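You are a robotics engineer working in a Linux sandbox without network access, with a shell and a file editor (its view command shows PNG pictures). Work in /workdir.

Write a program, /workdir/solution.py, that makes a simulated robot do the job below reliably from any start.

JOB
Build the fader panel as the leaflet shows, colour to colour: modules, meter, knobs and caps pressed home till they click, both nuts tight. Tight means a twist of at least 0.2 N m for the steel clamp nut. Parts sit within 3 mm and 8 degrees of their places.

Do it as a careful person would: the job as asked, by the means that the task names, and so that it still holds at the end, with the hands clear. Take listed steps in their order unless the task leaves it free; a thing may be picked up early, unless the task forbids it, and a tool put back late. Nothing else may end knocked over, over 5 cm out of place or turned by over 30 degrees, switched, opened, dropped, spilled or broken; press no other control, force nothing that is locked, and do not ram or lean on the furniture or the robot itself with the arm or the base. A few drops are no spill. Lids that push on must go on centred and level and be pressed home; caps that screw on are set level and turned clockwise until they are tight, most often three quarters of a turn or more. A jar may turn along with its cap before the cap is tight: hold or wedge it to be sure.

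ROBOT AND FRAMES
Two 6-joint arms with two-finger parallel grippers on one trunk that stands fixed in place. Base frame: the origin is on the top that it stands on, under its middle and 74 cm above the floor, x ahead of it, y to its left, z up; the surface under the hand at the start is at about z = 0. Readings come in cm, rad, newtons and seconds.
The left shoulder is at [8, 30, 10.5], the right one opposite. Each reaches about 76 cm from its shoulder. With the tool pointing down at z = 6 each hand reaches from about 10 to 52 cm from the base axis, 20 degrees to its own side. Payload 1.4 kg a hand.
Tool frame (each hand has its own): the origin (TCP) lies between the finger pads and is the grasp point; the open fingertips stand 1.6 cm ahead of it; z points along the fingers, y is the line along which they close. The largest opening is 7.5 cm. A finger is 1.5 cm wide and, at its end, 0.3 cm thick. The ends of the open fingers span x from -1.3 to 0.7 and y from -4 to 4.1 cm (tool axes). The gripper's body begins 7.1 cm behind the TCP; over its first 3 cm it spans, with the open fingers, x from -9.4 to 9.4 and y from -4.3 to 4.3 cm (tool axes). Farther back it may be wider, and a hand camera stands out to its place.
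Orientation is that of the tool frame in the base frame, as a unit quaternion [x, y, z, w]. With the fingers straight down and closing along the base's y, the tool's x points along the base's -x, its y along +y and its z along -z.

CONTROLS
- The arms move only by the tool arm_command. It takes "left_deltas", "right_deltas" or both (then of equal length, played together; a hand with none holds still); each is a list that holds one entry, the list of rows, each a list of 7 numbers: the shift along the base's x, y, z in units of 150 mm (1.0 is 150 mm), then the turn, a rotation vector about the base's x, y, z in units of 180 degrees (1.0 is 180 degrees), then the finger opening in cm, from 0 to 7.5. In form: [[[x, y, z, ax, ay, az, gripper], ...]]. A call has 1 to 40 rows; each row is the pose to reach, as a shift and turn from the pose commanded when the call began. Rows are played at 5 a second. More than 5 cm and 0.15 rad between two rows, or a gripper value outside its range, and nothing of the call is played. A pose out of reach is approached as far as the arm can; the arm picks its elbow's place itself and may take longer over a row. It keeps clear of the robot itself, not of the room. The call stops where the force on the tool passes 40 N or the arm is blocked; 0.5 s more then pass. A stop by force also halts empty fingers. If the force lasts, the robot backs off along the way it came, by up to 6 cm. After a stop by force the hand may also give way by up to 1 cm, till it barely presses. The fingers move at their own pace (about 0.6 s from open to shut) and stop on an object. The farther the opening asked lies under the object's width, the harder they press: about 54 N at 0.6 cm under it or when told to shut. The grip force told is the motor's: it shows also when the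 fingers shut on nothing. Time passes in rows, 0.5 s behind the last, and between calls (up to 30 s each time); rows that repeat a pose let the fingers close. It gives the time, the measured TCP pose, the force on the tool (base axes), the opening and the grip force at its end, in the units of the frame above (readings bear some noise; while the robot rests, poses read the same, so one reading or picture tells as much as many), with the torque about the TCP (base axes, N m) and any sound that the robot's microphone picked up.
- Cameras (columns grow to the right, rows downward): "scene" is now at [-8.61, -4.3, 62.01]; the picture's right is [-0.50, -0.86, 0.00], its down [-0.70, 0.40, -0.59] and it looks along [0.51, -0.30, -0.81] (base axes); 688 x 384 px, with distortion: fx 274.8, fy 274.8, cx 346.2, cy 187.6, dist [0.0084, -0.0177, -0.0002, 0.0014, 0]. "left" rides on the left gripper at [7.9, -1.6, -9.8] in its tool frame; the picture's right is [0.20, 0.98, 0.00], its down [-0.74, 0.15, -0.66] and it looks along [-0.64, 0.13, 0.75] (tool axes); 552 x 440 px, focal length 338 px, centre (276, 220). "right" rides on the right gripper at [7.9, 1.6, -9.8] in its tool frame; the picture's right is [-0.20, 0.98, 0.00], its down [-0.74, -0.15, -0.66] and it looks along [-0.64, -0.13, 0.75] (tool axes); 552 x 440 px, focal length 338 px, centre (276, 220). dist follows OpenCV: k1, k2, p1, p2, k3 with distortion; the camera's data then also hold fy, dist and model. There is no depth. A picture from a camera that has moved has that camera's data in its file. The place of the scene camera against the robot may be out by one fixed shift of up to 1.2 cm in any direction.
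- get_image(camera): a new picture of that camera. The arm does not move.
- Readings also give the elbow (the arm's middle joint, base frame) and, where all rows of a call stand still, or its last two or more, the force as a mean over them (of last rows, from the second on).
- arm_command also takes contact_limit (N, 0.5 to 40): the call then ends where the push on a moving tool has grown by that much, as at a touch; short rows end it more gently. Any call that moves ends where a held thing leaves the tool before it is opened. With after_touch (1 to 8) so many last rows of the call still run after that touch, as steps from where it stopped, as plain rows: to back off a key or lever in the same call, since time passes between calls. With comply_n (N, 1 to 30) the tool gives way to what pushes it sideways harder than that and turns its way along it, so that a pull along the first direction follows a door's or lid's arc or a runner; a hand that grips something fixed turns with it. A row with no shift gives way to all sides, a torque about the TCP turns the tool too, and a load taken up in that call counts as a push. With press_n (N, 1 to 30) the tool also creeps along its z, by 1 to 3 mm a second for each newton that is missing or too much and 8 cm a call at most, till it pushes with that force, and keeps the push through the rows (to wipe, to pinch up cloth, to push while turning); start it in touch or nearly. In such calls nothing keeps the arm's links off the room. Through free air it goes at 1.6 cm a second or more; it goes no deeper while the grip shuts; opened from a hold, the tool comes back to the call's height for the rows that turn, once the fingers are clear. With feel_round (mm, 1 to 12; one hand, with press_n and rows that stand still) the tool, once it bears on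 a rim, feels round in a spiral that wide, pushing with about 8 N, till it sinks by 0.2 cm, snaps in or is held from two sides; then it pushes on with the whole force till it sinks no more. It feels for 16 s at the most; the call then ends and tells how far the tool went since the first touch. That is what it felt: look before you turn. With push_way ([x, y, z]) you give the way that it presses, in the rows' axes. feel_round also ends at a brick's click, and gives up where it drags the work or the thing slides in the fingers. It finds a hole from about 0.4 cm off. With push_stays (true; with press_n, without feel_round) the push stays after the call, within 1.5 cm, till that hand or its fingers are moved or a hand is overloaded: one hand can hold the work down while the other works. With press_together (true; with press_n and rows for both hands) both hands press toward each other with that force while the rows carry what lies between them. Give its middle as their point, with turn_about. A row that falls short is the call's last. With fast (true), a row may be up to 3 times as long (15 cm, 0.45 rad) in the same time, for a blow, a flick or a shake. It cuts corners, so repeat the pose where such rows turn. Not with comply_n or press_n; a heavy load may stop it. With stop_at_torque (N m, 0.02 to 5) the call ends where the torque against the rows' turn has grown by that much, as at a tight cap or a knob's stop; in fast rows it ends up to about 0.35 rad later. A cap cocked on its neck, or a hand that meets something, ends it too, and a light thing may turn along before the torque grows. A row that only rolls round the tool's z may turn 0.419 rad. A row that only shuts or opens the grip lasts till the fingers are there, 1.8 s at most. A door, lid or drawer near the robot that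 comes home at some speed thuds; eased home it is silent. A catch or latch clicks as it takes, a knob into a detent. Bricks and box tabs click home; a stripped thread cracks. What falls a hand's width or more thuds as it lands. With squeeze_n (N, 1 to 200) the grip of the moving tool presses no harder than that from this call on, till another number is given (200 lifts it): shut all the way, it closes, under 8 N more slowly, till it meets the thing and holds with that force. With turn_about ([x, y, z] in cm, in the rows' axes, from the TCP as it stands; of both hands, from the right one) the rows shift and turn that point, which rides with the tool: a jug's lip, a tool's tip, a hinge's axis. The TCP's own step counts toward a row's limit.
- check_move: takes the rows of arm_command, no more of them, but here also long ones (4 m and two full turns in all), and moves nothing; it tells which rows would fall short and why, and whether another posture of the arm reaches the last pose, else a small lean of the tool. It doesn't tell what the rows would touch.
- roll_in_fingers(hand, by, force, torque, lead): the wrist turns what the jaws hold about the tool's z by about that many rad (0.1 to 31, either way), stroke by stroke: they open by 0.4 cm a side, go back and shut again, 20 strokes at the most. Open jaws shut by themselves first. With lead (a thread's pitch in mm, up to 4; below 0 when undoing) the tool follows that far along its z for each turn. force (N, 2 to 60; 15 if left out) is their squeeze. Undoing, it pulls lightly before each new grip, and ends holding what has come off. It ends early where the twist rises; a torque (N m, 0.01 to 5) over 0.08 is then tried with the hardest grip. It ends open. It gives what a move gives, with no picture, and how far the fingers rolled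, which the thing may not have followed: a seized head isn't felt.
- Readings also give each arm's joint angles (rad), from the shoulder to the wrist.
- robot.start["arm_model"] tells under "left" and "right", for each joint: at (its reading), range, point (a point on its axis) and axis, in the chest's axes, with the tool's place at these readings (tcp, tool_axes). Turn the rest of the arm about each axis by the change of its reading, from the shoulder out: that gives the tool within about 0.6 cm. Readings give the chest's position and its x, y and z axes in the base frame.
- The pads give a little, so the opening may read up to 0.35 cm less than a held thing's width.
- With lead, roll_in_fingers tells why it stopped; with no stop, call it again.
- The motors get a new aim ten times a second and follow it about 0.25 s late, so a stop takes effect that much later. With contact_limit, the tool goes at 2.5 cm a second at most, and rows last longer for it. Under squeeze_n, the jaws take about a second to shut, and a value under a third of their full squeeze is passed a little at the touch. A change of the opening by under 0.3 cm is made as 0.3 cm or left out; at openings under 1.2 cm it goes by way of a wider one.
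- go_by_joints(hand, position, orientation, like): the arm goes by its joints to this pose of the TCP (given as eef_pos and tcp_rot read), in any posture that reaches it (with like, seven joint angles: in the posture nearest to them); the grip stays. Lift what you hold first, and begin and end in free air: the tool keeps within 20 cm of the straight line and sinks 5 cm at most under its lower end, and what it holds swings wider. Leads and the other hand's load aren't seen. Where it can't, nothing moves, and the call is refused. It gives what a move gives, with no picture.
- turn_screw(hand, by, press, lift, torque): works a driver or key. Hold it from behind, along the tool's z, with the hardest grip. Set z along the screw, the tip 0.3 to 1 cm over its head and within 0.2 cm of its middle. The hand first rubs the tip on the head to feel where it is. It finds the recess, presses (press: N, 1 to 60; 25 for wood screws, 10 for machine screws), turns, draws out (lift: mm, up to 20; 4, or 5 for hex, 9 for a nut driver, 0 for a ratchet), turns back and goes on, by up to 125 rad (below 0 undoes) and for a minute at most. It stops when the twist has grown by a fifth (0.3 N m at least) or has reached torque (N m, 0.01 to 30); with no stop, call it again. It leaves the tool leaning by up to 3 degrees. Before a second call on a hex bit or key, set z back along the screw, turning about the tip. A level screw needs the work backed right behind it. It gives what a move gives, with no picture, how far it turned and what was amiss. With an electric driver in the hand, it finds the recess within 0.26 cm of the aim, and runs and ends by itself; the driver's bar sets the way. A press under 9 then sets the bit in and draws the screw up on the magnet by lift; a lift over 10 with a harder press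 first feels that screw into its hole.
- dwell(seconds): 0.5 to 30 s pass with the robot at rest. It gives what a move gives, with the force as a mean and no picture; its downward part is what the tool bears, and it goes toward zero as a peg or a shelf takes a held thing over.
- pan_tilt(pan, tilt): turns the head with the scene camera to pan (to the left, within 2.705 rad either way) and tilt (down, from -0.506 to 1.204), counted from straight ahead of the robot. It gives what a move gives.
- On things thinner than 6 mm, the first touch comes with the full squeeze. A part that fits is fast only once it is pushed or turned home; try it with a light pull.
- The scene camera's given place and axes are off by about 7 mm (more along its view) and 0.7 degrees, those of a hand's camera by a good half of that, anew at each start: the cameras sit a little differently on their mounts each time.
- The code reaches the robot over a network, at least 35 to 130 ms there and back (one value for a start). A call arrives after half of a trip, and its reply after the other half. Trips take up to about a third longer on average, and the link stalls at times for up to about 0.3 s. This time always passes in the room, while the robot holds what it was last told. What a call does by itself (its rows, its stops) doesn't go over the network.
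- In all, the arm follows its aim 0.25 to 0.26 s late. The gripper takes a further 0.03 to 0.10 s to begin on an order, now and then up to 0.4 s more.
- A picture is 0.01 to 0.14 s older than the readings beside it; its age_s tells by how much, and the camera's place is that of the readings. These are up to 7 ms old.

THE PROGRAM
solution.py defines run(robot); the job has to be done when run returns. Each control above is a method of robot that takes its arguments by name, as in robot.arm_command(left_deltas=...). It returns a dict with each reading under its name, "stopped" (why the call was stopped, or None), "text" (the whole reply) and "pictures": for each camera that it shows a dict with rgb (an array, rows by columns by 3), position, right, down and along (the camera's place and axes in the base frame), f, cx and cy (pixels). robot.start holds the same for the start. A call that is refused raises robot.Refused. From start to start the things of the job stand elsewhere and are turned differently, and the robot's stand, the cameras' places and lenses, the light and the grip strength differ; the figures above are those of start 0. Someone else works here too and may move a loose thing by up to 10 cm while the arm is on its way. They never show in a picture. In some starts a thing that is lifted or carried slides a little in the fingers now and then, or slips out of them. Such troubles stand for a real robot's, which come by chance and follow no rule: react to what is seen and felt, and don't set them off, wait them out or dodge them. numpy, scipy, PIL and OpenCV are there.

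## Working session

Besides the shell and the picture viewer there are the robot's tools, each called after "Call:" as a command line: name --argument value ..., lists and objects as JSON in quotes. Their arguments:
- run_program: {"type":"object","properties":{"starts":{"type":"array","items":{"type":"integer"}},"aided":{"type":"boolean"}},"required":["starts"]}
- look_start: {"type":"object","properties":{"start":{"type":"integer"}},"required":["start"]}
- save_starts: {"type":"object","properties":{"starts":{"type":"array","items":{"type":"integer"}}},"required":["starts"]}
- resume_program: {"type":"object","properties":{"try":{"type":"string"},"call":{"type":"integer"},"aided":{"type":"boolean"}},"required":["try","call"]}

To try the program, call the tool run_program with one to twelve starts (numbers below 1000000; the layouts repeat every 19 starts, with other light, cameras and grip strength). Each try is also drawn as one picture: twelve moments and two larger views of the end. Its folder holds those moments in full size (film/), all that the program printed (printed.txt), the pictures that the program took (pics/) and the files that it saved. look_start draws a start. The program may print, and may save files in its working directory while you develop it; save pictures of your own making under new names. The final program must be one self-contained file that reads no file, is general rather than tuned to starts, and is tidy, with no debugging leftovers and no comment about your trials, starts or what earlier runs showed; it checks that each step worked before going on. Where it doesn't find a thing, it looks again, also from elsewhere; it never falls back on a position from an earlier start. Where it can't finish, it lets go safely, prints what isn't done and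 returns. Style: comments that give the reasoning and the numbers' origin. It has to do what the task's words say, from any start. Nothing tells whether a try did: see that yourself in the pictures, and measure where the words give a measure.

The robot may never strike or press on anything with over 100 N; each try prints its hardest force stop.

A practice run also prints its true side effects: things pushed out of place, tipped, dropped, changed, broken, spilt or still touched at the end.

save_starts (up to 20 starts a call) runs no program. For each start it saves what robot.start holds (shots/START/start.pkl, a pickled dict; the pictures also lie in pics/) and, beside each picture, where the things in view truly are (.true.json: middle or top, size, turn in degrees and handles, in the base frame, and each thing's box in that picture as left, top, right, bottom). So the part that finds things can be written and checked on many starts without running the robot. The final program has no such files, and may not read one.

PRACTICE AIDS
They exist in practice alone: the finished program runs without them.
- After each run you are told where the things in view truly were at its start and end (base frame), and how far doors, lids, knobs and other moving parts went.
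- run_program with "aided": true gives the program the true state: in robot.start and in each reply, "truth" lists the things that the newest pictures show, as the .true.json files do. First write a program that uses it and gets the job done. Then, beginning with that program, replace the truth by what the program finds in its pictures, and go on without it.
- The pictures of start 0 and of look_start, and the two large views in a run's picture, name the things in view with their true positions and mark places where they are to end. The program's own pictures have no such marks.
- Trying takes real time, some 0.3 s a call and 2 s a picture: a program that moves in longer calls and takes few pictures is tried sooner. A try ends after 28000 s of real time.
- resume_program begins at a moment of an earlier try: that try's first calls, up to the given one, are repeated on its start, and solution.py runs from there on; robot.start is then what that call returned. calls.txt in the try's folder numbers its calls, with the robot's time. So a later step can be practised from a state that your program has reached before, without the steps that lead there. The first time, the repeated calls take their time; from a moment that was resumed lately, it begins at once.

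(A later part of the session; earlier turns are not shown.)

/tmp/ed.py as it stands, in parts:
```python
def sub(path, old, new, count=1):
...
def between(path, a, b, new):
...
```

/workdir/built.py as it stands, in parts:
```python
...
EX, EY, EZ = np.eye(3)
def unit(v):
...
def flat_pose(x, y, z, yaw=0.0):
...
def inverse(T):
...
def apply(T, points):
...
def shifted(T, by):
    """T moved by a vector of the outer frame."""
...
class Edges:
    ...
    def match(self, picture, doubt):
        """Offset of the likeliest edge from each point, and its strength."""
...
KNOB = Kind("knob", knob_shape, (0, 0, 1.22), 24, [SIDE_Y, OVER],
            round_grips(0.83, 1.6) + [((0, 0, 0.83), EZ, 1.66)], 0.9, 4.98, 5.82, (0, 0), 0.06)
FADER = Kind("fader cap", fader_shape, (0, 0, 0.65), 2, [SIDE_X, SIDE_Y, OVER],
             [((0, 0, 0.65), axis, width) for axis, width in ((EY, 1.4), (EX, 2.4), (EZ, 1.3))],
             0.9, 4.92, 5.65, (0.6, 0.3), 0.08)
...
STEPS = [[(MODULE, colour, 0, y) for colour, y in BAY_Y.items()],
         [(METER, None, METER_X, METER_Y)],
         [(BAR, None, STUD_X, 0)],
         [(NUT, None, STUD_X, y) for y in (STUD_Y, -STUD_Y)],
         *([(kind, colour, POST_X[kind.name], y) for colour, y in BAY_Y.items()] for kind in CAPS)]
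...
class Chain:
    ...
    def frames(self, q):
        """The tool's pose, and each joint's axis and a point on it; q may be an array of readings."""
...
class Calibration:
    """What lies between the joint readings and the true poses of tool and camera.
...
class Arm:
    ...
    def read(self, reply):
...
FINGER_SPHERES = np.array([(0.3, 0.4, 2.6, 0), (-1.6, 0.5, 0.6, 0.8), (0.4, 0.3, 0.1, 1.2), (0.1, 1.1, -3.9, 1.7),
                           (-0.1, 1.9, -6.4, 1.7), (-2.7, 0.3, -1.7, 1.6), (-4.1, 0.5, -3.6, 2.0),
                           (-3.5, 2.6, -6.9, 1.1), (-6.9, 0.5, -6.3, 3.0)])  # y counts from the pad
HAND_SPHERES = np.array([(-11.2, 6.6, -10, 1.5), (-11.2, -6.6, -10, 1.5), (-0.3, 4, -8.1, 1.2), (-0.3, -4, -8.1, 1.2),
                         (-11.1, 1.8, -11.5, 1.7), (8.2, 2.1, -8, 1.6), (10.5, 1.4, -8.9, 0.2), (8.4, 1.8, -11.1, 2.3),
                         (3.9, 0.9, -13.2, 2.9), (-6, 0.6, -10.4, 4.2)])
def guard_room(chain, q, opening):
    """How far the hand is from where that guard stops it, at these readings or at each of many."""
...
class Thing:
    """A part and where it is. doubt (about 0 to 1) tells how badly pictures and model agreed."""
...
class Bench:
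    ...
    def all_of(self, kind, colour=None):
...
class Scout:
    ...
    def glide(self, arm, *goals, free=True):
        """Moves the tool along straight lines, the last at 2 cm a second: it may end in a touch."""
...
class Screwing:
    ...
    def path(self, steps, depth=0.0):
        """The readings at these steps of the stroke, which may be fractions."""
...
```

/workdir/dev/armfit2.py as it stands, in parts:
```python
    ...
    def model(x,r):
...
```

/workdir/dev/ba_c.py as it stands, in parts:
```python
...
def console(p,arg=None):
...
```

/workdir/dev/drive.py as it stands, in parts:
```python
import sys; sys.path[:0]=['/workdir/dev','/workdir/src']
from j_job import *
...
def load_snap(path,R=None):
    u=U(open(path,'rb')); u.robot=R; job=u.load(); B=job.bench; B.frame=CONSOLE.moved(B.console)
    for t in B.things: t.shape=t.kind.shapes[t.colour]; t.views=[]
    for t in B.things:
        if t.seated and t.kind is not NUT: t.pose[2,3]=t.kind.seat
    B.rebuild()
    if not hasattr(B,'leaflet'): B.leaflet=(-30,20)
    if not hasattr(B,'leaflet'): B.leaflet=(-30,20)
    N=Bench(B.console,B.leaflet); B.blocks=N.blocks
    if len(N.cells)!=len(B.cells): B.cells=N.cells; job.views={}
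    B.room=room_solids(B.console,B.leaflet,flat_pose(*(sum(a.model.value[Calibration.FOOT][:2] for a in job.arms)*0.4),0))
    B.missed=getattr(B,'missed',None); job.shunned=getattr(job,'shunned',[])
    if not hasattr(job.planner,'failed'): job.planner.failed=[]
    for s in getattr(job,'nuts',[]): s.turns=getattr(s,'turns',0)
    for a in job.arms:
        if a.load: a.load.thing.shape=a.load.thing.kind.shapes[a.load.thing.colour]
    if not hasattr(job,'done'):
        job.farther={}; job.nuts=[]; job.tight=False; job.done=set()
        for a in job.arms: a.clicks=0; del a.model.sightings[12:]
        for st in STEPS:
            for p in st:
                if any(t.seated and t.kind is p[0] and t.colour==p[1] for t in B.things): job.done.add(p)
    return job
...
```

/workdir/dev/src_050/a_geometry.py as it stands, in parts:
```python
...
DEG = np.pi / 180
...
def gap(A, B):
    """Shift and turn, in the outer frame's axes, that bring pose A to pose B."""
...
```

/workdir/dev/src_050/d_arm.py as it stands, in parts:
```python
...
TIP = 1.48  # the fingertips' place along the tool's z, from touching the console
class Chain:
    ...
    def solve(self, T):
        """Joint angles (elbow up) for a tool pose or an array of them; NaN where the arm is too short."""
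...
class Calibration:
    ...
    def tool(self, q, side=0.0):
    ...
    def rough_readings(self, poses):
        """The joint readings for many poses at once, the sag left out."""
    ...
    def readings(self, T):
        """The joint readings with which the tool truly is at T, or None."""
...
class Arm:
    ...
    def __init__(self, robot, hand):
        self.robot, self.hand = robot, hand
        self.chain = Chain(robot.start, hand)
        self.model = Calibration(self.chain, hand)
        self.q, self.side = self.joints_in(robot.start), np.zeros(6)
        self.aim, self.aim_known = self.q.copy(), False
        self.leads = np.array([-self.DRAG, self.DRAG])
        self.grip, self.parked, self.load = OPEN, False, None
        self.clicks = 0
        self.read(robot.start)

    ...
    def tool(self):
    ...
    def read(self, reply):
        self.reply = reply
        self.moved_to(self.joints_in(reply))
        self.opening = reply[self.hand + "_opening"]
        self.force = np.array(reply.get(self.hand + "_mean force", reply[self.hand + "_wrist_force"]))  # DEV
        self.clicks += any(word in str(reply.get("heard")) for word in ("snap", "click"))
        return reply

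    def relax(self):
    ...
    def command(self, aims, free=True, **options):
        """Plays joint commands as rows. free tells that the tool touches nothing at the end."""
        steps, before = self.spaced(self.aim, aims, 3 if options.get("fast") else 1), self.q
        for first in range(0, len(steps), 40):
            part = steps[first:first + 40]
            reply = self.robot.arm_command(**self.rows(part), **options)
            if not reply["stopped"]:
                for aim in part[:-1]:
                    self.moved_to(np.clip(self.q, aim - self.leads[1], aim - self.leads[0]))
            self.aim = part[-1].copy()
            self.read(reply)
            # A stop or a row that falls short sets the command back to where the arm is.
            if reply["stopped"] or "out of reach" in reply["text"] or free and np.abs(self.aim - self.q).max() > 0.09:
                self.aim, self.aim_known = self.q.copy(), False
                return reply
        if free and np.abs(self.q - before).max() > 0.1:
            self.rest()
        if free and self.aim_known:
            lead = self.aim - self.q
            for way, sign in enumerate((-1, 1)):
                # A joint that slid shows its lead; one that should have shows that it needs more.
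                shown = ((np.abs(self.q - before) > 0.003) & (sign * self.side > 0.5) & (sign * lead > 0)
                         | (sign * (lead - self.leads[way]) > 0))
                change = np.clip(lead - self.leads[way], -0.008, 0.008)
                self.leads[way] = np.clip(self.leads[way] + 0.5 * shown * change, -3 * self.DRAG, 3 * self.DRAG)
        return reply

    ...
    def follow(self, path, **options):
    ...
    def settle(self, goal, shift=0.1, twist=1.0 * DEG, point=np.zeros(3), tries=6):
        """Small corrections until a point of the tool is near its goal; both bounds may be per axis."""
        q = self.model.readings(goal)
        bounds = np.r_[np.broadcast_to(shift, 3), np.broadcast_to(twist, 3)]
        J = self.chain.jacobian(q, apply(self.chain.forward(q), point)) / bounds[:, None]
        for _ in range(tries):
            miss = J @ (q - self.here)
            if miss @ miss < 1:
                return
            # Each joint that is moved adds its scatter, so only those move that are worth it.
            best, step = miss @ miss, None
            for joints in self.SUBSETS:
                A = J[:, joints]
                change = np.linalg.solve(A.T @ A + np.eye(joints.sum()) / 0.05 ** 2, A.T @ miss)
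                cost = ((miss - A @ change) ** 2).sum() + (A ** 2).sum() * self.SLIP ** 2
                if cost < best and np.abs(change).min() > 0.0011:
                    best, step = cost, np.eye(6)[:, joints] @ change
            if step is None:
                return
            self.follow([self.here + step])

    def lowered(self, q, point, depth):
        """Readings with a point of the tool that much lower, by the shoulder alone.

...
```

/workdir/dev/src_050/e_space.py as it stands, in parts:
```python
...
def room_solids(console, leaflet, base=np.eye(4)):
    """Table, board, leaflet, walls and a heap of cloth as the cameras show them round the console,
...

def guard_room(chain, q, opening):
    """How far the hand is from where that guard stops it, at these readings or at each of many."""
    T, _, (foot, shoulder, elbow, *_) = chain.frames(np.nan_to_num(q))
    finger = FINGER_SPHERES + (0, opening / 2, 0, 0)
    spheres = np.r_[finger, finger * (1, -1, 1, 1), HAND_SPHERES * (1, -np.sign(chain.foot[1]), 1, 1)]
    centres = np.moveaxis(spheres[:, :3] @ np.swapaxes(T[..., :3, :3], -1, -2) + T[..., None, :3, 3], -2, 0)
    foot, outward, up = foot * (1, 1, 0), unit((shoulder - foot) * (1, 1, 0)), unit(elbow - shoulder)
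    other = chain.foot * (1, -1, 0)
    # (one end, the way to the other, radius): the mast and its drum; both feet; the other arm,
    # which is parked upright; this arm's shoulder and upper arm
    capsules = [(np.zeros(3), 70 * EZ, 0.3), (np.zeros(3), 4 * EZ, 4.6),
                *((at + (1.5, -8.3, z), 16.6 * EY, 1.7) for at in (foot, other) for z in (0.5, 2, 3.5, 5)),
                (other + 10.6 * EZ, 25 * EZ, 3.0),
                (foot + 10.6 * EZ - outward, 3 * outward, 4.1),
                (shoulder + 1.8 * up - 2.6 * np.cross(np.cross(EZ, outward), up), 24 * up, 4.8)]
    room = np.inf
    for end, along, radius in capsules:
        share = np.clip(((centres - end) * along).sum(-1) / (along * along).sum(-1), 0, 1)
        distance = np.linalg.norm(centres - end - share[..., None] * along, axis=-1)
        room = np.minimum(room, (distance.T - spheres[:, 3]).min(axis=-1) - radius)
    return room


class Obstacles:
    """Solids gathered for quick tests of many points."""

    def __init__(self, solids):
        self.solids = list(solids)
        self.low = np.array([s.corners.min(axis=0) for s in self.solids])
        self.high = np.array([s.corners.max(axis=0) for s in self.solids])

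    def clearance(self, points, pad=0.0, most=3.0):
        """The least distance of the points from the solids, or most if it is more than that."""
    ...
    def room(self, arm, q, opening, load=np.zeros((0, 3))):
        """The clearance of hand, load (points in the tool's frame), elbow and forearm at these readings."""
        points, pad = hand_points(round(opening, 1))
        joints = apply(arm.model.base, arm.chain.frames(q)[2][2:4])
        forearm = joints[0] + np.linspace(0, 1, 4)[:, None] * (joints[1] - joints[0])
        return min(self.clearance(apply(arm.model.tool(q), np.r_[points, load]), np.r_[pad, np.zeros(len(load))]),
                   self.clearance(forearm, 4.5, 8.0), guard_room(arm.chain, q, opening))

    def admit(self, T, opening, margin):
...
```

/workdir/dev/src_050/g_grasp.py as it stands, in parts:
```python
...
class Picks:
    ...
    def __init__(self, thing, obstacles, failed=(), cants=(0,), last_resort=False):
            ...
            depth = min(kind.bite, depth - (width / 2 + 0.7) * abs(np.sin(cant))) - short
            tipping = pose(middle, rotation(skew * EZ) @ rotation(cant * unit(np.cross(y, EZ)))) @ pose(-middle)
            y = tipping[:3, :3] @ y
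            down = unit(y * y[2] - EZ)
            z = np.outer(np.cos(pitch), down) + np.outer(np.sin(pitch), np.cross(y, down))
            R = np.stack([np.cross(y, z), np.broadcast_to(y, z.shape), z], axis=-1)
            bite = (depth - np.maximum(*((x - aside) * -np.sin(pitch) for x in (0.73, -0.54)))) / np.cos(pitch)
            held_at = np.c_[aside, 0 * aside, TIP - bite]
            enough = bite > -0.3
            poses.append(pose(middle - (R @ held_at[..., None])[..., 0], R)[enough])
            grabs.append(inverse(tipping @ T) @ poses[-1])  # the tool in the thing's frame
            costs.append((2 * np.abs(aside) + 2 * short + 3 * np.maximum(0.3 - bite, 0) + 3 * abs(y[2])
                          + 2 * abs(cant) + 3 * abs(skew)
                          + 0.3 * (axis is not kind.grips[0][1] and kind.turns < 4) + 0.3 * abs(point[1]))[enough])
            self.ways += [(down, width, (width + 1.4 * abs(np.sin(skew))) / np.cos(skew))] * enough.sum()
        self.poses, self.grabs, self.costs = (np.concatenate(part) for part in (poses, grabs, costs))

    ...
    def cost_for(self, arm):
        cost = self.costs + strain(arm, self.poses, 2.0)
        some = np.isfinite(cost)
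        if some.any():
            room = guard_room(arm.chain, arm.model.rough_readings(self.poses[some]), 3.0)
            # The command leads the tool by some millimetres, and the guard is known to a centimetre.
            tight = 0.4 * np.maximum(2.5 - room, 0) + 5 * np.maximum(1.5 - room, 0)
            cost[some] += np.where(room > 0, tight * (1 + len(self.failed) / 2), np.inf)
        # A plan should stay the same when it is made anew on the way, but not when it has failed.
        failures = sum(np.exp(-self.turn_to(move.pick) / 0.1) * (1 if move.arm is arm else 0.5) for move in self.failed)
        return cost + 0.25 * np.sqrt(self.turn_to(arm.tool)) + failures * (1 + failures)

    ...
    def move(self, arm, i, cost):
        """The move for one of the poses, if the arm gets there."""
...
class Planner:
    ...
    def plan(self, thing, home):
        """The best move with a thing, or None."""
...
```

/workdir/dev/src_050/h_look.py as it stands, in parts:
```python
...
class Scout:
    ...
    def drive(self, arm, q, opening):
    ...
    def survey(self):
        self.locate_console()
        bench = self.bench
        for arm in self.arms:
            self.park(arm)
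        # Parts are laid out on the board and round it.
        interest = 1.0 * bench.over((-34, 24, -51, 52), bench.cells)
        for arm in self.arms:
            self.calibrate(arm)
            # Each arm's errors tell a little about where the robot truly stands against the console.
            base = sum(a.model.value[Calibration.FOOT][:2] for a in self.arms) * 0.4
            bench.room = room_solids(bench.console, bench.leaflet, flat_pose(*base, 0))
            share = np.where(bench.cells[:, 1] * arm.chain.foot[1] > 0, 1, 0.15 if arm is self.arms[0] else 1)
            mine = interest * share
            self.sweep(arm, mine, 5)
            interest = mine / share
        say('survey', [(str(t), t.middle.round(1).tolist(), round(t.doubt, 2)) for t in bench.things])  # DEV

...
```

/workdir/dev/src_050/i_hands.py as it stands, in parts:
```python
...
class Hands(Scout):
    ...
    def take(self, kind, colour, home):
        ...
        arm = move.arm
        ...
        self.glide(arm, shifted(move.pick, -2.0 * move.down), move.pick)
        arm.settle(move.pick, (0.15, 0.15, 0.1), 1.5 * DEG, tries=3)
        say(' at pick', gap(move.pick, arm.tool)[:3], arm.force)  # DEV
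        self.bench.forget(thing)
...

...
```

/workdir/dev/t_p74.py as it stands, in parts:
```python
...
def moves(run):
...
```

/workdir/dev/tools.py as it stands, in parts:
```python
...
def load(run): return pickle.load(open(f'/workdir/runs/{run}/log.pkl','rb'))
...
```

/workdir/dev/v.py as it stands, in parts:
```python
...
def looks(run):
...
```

```bash
cd /workdir; cat > /tmp/e1.py <<'E'
import sys; sys.path.insert(0,'/workdir/dev')
from ed import *
G='/workdir/src/g_grasp.py'; D='/workdir/src/d_arm.py'; H='/workdir/src/h_look.py'; I='/workdir/src/i_hands.py'
sub(G,'''            enough = bite > -0.3
''','''            enough = bite > -0.3
            # Pinched more than a millimetre short of its middle, a part tends to spring out of the fingertips.
            slippery = 3 * np.maximum(0.3 - bite, 0) + 25 * np.maximum(-0.12 - bite, 0)
''')
sub(G,'''            costs.append((2 * np.abs(aside) + 2 * short + 3 * np.maximum(0.3 - bite, 0) + 3 * abs(y[2])
                          + 2 * abs(cant) + 3 * abs(skew)
''','''            costs.append((2 * np.abs(aside) + 2 * short + slippery + 3 * abs(y[2]) + 2 * abs(cant) + 3 * abs(skew)
''')
E
python /tmp/e1.py; cat > dev/t_p81.py <<'E'
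import os; os.environ['OPENBLAS_NUM_THREADS']='1'
import sys; sys.path[:0]=['/workdir/dev','/workdir/src']
from drive import *
import v as V, time
def show(job,m,t):
    if not m: return print(None)
    T=m.pick; a=m.arm
    print(a.hand,m.direct,round(m.cost,1),'cant %.0f tilt %.0f bite %.2f'%(np.degrees(np.arcsin(T[2,1])),np.degrees(np.arccos(-T[2,2])),TIP-apply(inverse(T),t.middle)[2]),'opening',m.opening,
      'guard',[round(float(guard_room(a.chain,q,m.opening)),1) for q in (a.model.readings(T),m.hover,a.chain.solve(T),a.chain.solve(a.model.tool(m.hover)))])
for run,snap,n,kind,colour in (('050_start81',730,738,KNOB,'red'),('050_start74',822,830,FADER,'red')):
    job=load_snap(f'/workdir/runs/{run}/snap_{snap}.pkl'); L=V.looks(run)
    print([a.model.value[6:9] for a in job.arms], job.bench.console[:3,3])
    K=[T for k,c,T,s,d in L[n]['things'] if k==kind.name and c==colour][0]
    t=job.bench.all_of(kind,colour)[0]; job.bench.things.remove(t); t=Thing(kind,colour,K); job.bench.things.append(t); print(t.middle)
    part=[s for st in STEPS for s in st if s[0] is kind and s[1]==colour][0]
    t0=time.time(); show(job,job.planner.plan(t,job.bench.console@flat_pose(part[2],part[3],kind.seat)),t); print(time.time()-t0)
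E
python dev/t_p81.py; grep -i "bar" runs/050_start74/printed.txt | head -5; ls runs/050_start74 | head -40
```

```text
[array([-0.789,  1.785, -0.553]), array([ 0.199,  1.414, -0.329])] [29.737 -2.165  0.   ]
[ 11.942 -28.176   0.866]
left False 11.3 cant -24 tilt 42 bite -0.12 opening 3.2 guard [1.3, 2.8, 0.4, 1.8]
6.388882398605347
[array([ 1.471, -0.442, -0.585]), array([-1.318, -0.357, -0.111])] [30.189 -9.117  0.   ]
[ 8.1   17.348  0.617]
left True 3.0 cant -0 tilt 6 bite 0.29 opening 3.5 guard [1.4, 1.6, -0.1, 0.1]
0.044950246810913086
calls.txt
dev.txt
film
film.png
looks.pkl
moves.pkl
pics
printed.txt
snap_1017.pkl
snap_1094.pkl
snap_1125.pkl
snap_1164.pkl
snap_127.pkl
snap_158.pkl
snap_192.pkl
snap_237.pkl
snap_267.pkl
snap_295.pkl
snap_336.pkl
snap_442.pkl
snap_506.pkl
snap_696.pkl
snap_727.pkl
snap_758.pkl
snap_789.pkl
snap_822.pkl
snap_872.pkl
snap_920.pkl
snap_946.pkl
snap_96.pkl
solution.py
```

```bash
cd /workdir; cat > dev/t_true.py <<'E'
import os; os.environ['OPENBLAS_NUM_THREADS']='1'
import sys; sys.path[:0]=['/workdir/dev','/workdir/src']
from drive import *
import glob,re
from t_p74 import moves
def parts(chain,q,opening,T):
    _, _, (foot, shoulder, elbow, *_) = chain.frames(q)
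    finger = FINGER_SPHERES + (0, opening / 2, 0, 0)
    spheres = np.r_[finger, finger * (1, -1, 1, 1), HAND_SPHERES * (1, -np.sign(chain.foot[1]), 1, 1)]
    centres = apply(T,spheres[:,:3])
    foot, outward, up = foot * (1, 1, 0), unit((shoulder - foot) * (1, 1, 0)), unit(elbow - shoulder)
    caps = dict(mast=(np.zeros(3), 70 * EZ, 0.3), drum=(np.zeros(3), 4 * EZ, 4.6),**{f'foot{z}':(foot + (1.5, -8.3, z), 16.6 * EY, 1.7) for z in (0.5,2,3.5,5)},sh=(foot + 10.6 * EZ - outward, 3 * outward, 4.1),up=(shoulder + 1.8 * up - 2.6 * np.cross(np.cross(EZ, outward), up), 24 * up, 4.8))
    r=[]
    for k,(end,along,radius) in caps.items():
        share=np.clip((centres-end)@along/(along@along),0,1); d=np.linalg.norm(centres-end-share[:,None]*along,axis=1)-spheres[:,3]-radius
        r.append((round(d.min(),1),k,spheres[d.argmin(),:3].tolist()))
    return sorted(r)[0]
for d in sorted(glob.glob('/workdir/runs/0[45]*_start*')):
    run=os.path.basename(d)
    if run<'042' or not os.path.exists(d+'/moves.pkl'): continue
    snaps=sorted(glob.glob(d+'/snap_*.pkl'),key=lambda p:int(re.findall(r'\d+',p)[-1]))
    if not snaps: continue
    job=load_snap(snaps[-1]); C=job.bench.console
    true=flat_pose(round(C[0,3]/5)*5,round((C[1,3]+23.5)/5)*5-23.5,0); fix=true@inverse(C)
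    stand=inverse(flat_pose(*(sum(a.model.value[Calibration.FOOT][:2] for a in job.arms)*0.4),0))
    out=[]
    for m in moves(run):
        a=[a for a in job.arms if a.hand==m['hand']][0]; a.model.drift=np.eye(4)
        if guard_room(a.chain,m['q1'],3.2)>3.5: continue
        T=a.model.tool(m['q1'])
        out.append((parts(a.chain,m['q1'],3.2,fix@T),round(float(guard_room(a.chain,m['q1'],3.2)),1),parts(a.chain,m['q1'],3.2,stand@T)[0],m['n'],bool(m['stopped'])))
    out.sort()
    print(run,'fix',fix[:2,3],'est',stand[:2,3],out[0] if out and out[0][0][0]<0.8 else '', sum(o[0][0]<0.3 for o in out))
E
timeout 560 python dev/t_true.py
```

```text
042_start19 fix [1.031 1.938] est [-0.123  1.473]  0
042_start21 fix [ 0.645 -0.484] est [ 0.4   -0.648]  0
042_start27 fix [-0.222  0.042] est [-1.453 -0.087]  0
042_start35 fix [-0.099 -1.639] est [-1.008 -1.174]  0
042_start36 fix [ 0.089 -0.182] est [ 0.105 -0.329] ((-0.1, 'foot2', [0.4, 1.9000000000000001, 0.1]), 0.9, 0.1, 926, False) 3
042_start37 fix [0.02  0.115] est [-0.047  0.117]  0
042_start42 fix [ 1.461 -0.824] est [ 0.94  -0.824] ((0.7, 'sh', [-0.1, 3.5, -6.4]), 0.9, 0.3, 897, False) 0
042_start43 fix [-0.531  1.22 ] est [-0.361  0.624]  0
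043_start38 fix [-0.421  0.292] est [-1.201  0.058]  0
043_start39 fix [0.544 0.672] est [0.37  0.545]  0
043_start40 fix [-0.027  1.035] est [-0.151  0.562]  0
043_start41 fix [ 1.473 -0.093] est [ 0.688 -0.048]  0
043_start44 fix [0.065 0.53 ] est [0.015 0.58 ]  0
043_start45 fix [ 1.338 -0.314] est [ 0.188 -0.126] ((0.7, 'sh', [0.1, -2.7, -3.9]), 0.5, -0.3, 861, False) 0
043_start46 fix [ 1.462 -1.063] est [-0.222 -0.879]  0
043_start54 fix [ 0.18 -0.05] est [-0.767  0.088]  0
044_start1 fix [ 0.594 -1.183] est [ 0.369 -0.898]  0
044_start10 fix [0.886 0.627] est [-0.234  0.283] ((-0.8, 'sh', [-11.2, -6.6, -10.0]), 1.8, 0.9, 1109, False) 7
044_start11 fix [0.374 0.894] est [-0.256  0.763]  0
044_start3 fix [0.513 0.141] est [-0.064  0.18 ] ((-0.9, 'foot5', [0.3, 2.0, 2.6]), -0.5, -0.7, 1567, False) 1
044_start5 fix [0.751 0.174] est [ 0.546 -0.186] ((0.4, 'sh', [8.4, 1.8, -11.1]), 0.6, -0.1, 1080, False) 0
044_start6 fix [-0.458  1.257] est [-0.376  1.141] ((0.7, 'sh', [8.2, 2.1, -8.0]), 1.3, 0.9, 1243, False) 0
045_start47 fix [0.175 0.688] est [0.206 0.632]  0
045_start48 fix [0.061 0.594] est [-0.827  0.311]  0
045_start49 fix [-0.793  0.41 ] est [-1.12   0.318]  0
045_start50 fix [1.176 0.262] est [1.223 0.285]  0
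045_start51 fix [-0.681  0.057] est [-1.213  0.393]  0
045_start52 fix [0.805 1.19 ] est [0.055 1.048]  0
045_start53 fix [0.915 0.712] est [0.499 0.492]  0
045_start55 fix [-0.474 -1.378] est [-0.335 -1.256] ((-0.1, 'foot5', [0.4, -1.9000000000000001, 0.1]), 1.7, -0.3, 1168, False) 1
046_start0 fix [1.033 1.259] est [-0.101  0.934]  0
046_start12 fix [0.066 0.685] est [0.334 0.675]  0
046_start13 fix [ 1.81  -1.077] est [ 0.631 -0.536]  0
046_start2 fix [0.134 0.69 ] est [-0.014  0.335]  0
046_start4 fix [1.197 0.76 ] est [0.808 0.513]  0
046_start7 fix [-0.212  0.205] est [-0.968  0.318]  0
046_start8 fix [-0.546  1.085] est [-1.665  0.799]  0
046_start9 fix [0.587 0.921] est [0.451 0.881]  0
049_start65 fix [-0.396 -0.6  ] est [-1.613 -0.553]  0
050_start72 fix [-0.359  1.304] est [-0.409  0.97 ]  0
050_start73 fix [ 1.838 -0.45 ] est [ 0.486 -0.299]  0
050_start74 fix [-0.197  0.591] est [-0.096  0.328] ((-0.2, 'foot5', [0.4, -1.9000000000000001, 0.1]), 1.5, -0.1, 827, False) 6
050_start75 fix [ 1.552 -0.897] est [ 1.088 -0.698]  0
050_start76 fix [0.036 1.088] est [-0.846  0.78 ]  0
050_start77 fix [-0.343 -0.765] est [-0.222 -0.608]  0
050_start78 fix [ 1.286 -1.15 ] est [ 0.89  -1.226]  0
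050_start79 fix [-0.094  1.174] est [-0.439  0.968]  0
050_start80 fix [ 0.22  -0.842] est [ 0.046 -0.765]  0
050_start81 fix [ 0.278 -1.136] est [ 0.219 -1.299]  0
050_start82 fix [-0.057  0.413] est [-0.088  0.534]  0
050_start83 fix [ 1.25  -0.943] est [ 0.111 -0.61 ]  0
```

```bash
cd /workdir; grep -n "guard_room" src/*.py; cat > /tmp/e2.py <<'E'
import sys; sys.path.insert(0,'/workdir/dev')
from ed import *
G='/workdir/src/g_grasp.py'; D='/workdir/src/d_arm.py'; H='/workdir/src/h_look.py'; I='/workdir/src/i_hands.py'; E='/workdir/src/e_space.py'
sub(E,'''def guard_room(chain, q, opening):
    """How far the hand is from where that guard stops it, at these readings or at each of many."""
    T, _, (foot, shoulder, elbow, *_) = chain.frames(np.nan_to_num(q))
''','''def guard_room(chain, q, opening, tool=None):
    """How far the hand is from where that guard stops it, at these readings or at each of many.
    Given a tool pose, the hand is taken to be there instead of where the readings put it."""
    T, _, (foot, shoulder, elbow, *_) = chain.frames(np.nan_to_num(q))
    T = T if tool is None else tool
''')
sub(E,'''    return room


class Obstacles:''','''    return room


def body_room(arm, q, T, opening):
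    """The same, for a hand that truly is at T: up to 2 cm off its readings, it may touch the body
    before the guard stops it. The guard leaves about a centimetre to spare."""
    truly = guard_room(arm.chain, q, opening, inverse(arm.stand) @ T)
    return np.minimum(guard_room(arm.chain, q, opening), truly + 1.0)


class Obstacles:''')
sub(E,'''        joints = apply(arm.model.base, arm.chain.frames(q)[2][2:4])
''','''        T, joints = arm.model.tool(q), apply(arm.model.base, arm.chain.frames(q)[2][2:4])
''')
sub(E,'''        return min(self.clearance(apply(arm.model.tool(q), np.r_[points, load]), np.r_[pad, np.zeros(len(load))]),
                   self.clearance(forearm, 4.5, 8.0), guard_room(arm.chain, q, opening))
''','''        return min(self.clearance(apply(T, np.r_[points, load]), np.r_[pad, np.zeros(len(load))]),
                   self.clearance(forearm, 4.5, 8.0), body_room(arm, q, T, opening))
''')
sub(G,'''            room = guard_room(arm.chain, arm.model.rough_readings(self.poses[some]), 3.0)
''','''            room = body_room(arm, arm.model.rough_readings(self.poses[some]), self.poses[some], 3.0)
''')
sub(D,'''        self.clicks = 0
''','''        self.clicks, self.hindered = 0, False
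        self.stand = np.eye(4)  # the robot's body, in the frame in which the console was found
''')
sub(D,'''        self.clicks += any(word in str(reply.get("heard")) for word in ("snap", "click"))
''','''        self.clicks += any(word in str(reply.get("heard")) for word in ("snap", "click"))
        self.hindered = bool(reply.get("stopped")) or "out of reach" in reply["text"]
''')
sub(D,'''            if reply["stopped"] or "out of reach" in reply["text"] or free and np.abs(self.aim - self.q).max() > 0.09:
''','''            if self.hindered or free and np.abs(self.aim - self.q).max() > 0.09:
''')
sub(D,'''            self.follow([self.here + step])
''','''            self.follow([self.here + step])
            if self.hindered:
                return
''')
sub(H,'''            base = sum(a.model.value[Calibration.FOOT][:2] for a in self.arms) * 0.4
            bench.room = room_solids(bench.console, bench.leaflet, flat_pose(*base, 0))
''','''            stand = flat_pose(*sum(a.model.value[Calibration.FOOT][:2] for a in self.arms) * 0.4, 0)
            self.arms[0].stand = self.arms[1].stand = stand
            bench.room = room_solids(bench.console, bench.leaflet, stand)
''')
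sub(I,'''        arm.settle(move.pick, (0.15, 0.15, 0.1), 1.5 * DEG, tries=3)
''','''        # Corrections are for the last millimetres; a hand that was held up farther off must not push on.
        if not arm.hindered or np.linalg.norm(gap(move.pick, arm.tool)[:3]) < 1.0:
            arm.settle(move.pick, (0.15, 0.15, 0.1), 1.5 * DEG, tries=3)
''')
sub('/workdir/dev/drive.py','''    B.missed=''','''    for a in job.arms: a.stand=flat_pose(*(sum(a.model.value[Calibration.FOOT][:2] for a in job.arms)*0.4),0); a.hindered=False
    B.missed=''')
E
python /tmp/e2.py; python -c "
import pickle; s=pickle.load(open('/workdir/shots/0/start.pkl','rb')); print(s.keys())"; python dev/t_p81.py; grep -n "def flat_pose" -A4 src/a_geometry.py
```

```text
src/e_space.py:59:# (x, y, z, radius) and the capsules in guard_room match check_move's answers to about 0.5 cm.
src/e_space.py:68:def guard_room(chain, q, opening):
src/e_space.py:116:                   self.clearance(forearm, 4.5, 8.0), guard_room(arm.chain, q, opening))
src/g_grasp.py:102:            room = guard_room(arm.chain, arm.model.rough_readings(self.poses[some]), 3.0)
src/g_grasp.py:227:                         + np.where(guard_room(arm.chain, arm.model.rough_readings(tools[-1]).reshape(-1, 6), 4.0) > 3,
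src/h_look.py:157:            if opening > arm.opening and legs[0] and guard_room(arm.chain, arm.here, opening) < 2:
dict_keys(['stopped', 'text', 'time_s', 'left_eef_pos', 'left_tcp_rot', 'left_wrist_force', 'left_wrist_torque', 'left_opening', 'left_gripper_force', 'left_joint angles', 'left_elbow', 'right_eef_pos', 'right_tcp_rot', 'right_wrist_force', 'right_wrist_torque', 'right_opening', 'right_gripper_force', 'right_joint angles', 'right_elbow', 'chest position', 'chest axes', 'head pan, tilt', 'pictures', 'arm_model'])
[array([-0.789,  1.785, -0.553]), array([ 0.199,  1.414, -0.329])] [29.737 -2.165  0.   ]
[ 11.942 -28.176   0.866]
left False 11.3 cant -24 tilt 42 bite -0.12 opening 3.2 guard [1.3, 2.8, 0.4, 1.8]
8.774373292922974
[array([ 1.471, -0.442, -0.585]), array([-1.318, -0.357, -0.111])] [30.189 -9.117  0.   ]
[ 8.1   17.348  0.617]
left True 3.5 cant 12 tilt 13 bite 0.01 opening 3.0 guard [1.5, 2.1, 1.0, 1.5]
0.07406973838806152
41:def flat_pose(x, y, z, yaw=0.0):
42-    return pose((x, y, z), rotation(yaw * EZ))
43-
44-
45-def turn(vector):
```

```bash
cd /workdir; cat > /tmp/e3.py <<'E'
import sys; sys.path.insert(0,'/workdir/dev')
from ed import *
I='/workdir/src/i_hands.py'
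between(I,'''        self.glide(arm, shifted(move.pick, -2.0 * move.down), move.pick)
''','''        say(' at pick''','''        # A hand that is held up on the way isn't pushed on: corrections are for the last millimetres.
        with contextlib.suppress(Trouble):
            self.glide(arm, shifted(move.pick, -2.0 * move.down), move.pick)
            if not arm.hindered or np.linalg.norm(gap(move.pick, arm.tool)[:3]) < 1.0:
                arm.settle(move.pick, (0.15, 0.15, 0.1), 1.5 * DEG, tries=3)
''')
E
python /tmp/e3.py; sed -n 56,85p src/i_hands.py
(timeout 500 python dev/t_mc.py 0 130 > /tmp/mc_new_a.txt 2>&1 &); timeout 500 python dev/t_mc.py 130 130 > /tmp/mc_new_b.txt 2>&1; sleep 20; cat /tmp/mc_new_?.txt | wc -l; grep -c None /tmp/mc_new_?.txt; grep "None\|Error" /tmp/mc_new_?.txt | head; ls /tmp/mc* 
```

```text
        thing, move = self.approach(kind, colour, home)
        arm = move.arm
        arm.grip = move.opening
        # A hand that is held up on the way isn't pushed on: corrections are for the last millimetres.
        with contextlib.suppress(Trouble):
            self.glide(arm, shifted(move.pick, -2.0 * move.down), move.pick)
            if not arm.hindered or np.linalg.norm(gap(move.pick, arm.tool)[:3]) < 1.0:
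                arm.settle(move.pick, (0.15, 0.15, 0.1), 1.5 * DEG, tries=3)
        say(' at pick', gap(move.pick, arm.tool)[:3], arm.force)  # DEV
        self.bench.forget(thing)
        if np.linalg.norm(gap(move.pick, arm.tool)[:3]) < 0.5:
            hold = inverse(arm.tool) @ move.held
            arm.set_grip(0, squeeze_n=200)
            say(' gripped', arm.opening, move.width)  # DEV
            # The pads give by about a millimetre.
            if abs(arm.opening - move.width + 0.08) < 0.3:
                arm.load = Load(thing, hold, move, np.median(self.farther.get((arm.hand, kind), [0.0])))
                self.rise(arm, self.HOVER, -move.down)
                self.watch(arm)
                return arm
        self.let_go(arm, move.opening, -move.down)
        self.planner.failed.append(move)
        self.bench.leads.append((thing.middle, colour or kind))
        raise Trouble(f"the fingers didn't get the {thing} as planned")

    def watch(self, arm, pressing=False):
        """A look that has to show the load in the fingers."""
        self.verify(arm)
        picture = self.look(arm, pressing)
        if not picture.shows_load:
248
/tmp/mc_new_a.txt:0
/tmp/mc_new_b.txt:1
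/tmp/mc_new_b.txt:231 045_start48 C red knob [ 12.3 -22.5] z0 lying mast 26 foot 10 -> None 3s
/tmp/mc0.txt
/tmp/mc1.txt
/tmp/mc_new_a.txt
/tmp/mc_new_b.txt
```

```bash
cd /workdir; pgrep -af t_mc; cat /tmp/mc_new_?.txt | wc -l; grep "None\|Error" /tmp/mc_new_?.txt /tmp/mc0.txt /tmp/mc1.txt | head
python - <<'E'
import re,ast
def rd(fs):
    d={}
    for f in fs:
        for l in open(f):
            m=re.match(r'(\d+) (.*) -> (.*) \d+s',l)
            if m: d[int(m.group(1))]=(m.group(2),m.group(3))
    return d
a=rd(['/tmp/mc0.txt','/tmp/mc1.txt']); b=rd(['/tmp/mc_new_a.txt','/tmp/mc_new_b.txt'])
n=0
for k in b:
    if k in a:
        n+=1
        if a[k][1]!=b[k][1]: print(k,b[k][0],a[k][1],b[k][1])
print(n)
E
```

```text
260
/tmp/mc_new_b.txt:231 045_start48 C red knob [ 12.3 -22.5] z0 lying mast 26 foot 10 -> None 3s
/tmp/mc0.txt:231 045_start48 C red knob [ 12.3 -22.5] z0 lying mast 26 foot 10 -> None 2s
/tmp/mc1.txt:1253 045_start48 C yellow knob [ 12.6 -21.5] z0 up mast 25 foot 11 -> None 9s
0 043_start46 C blue knob [ 13.5 -18.8] z0 lying mast 23 foot 13 ('right', False, 11.2, 1.6) ('right', False, 12.7, 2.0)
4 043_start46 D blue keycap [12.8 17.1] z0 up mast 21 foot 15 ('left', True, 0.5, 1.6) ('left', True, 0.9, 1.6)
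10 043_start46 D red fader cap [17.2 26.9] z0 up mast 32 foot 11 ('right', False, 8.7, 1.1) ('left', False, 8.7, 2.5)
51 045_start49 D yellow keycap [17.5 26.5] z0 lying mast 32 foot 12 ('left', False, 10.9, 1.1) ('left', False, 11.2, 1.6)
72 045_start52 D red keycap [ 5.4 13.8] z0 lying mast 15 foot 16 ('right', False, 11.4, 1.1) ('right', False, 11.6, 1.1)
96 043_start46 C green knob [ 20.3 -28.8] z1 up mast 35 foot 14 ('right', True, 0.1, 1.6) ('right', True, 0.2, 1.6)
100 043_start46 D blue fader cap [15.3 25.7] z0 lying mast 30 foot 10 ('left', False, 11.1, 1.1) ('left', False, 12.5, 0.7)
198 045_start49 D green keycap [14.1 35.2] z0 lying mast 38 foot 10 ('left', False, 13.8, 1.1) ('left', False, 14.1, 1.1)
228 045_start55 C blue knob [ 17.6 -26.3] z0 up mast 32 foot 12 ('right', False, 14.6, 0.7) ('right', False, 9.1, 1.1)
250 045_start49 A blue keycap [ 34.3 -38. ] z0 lying mast 51 foot 29 ('right', False, 12.0, 0.7) ('right', False, 12.8, 0.7)
255 045_start48 D yellow keycap [ 9.6 15.8] z0 up mast 18 foot 15 ('left', True, 0.3, 1.6) ('left', True, 0.4, 1.6)
260
```

```bash
cd /workdir; python dev/build.py && python dev/lint.py built.py; cp built.py solution.py; cp built.py dev/built_051.py; rm -rf dev/src_051; cp -r src dev/src_051; wc -l solution.py; grep -n "DEV\|say(\|open(\|pickle" solution.py | head; python -c "import ast;ast.parse(open('/workdir/solution.py').read());print('ok')"; df -h /workdir | tail -1
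```

```text
3207 lines
unused local meter_shape colour
unused local bar_shape colour
unused local nut_shape colour
lines 3207 over120: []
3206 solution.py
ok
/dev/vda        252G  9.5G   72G  12% /
```

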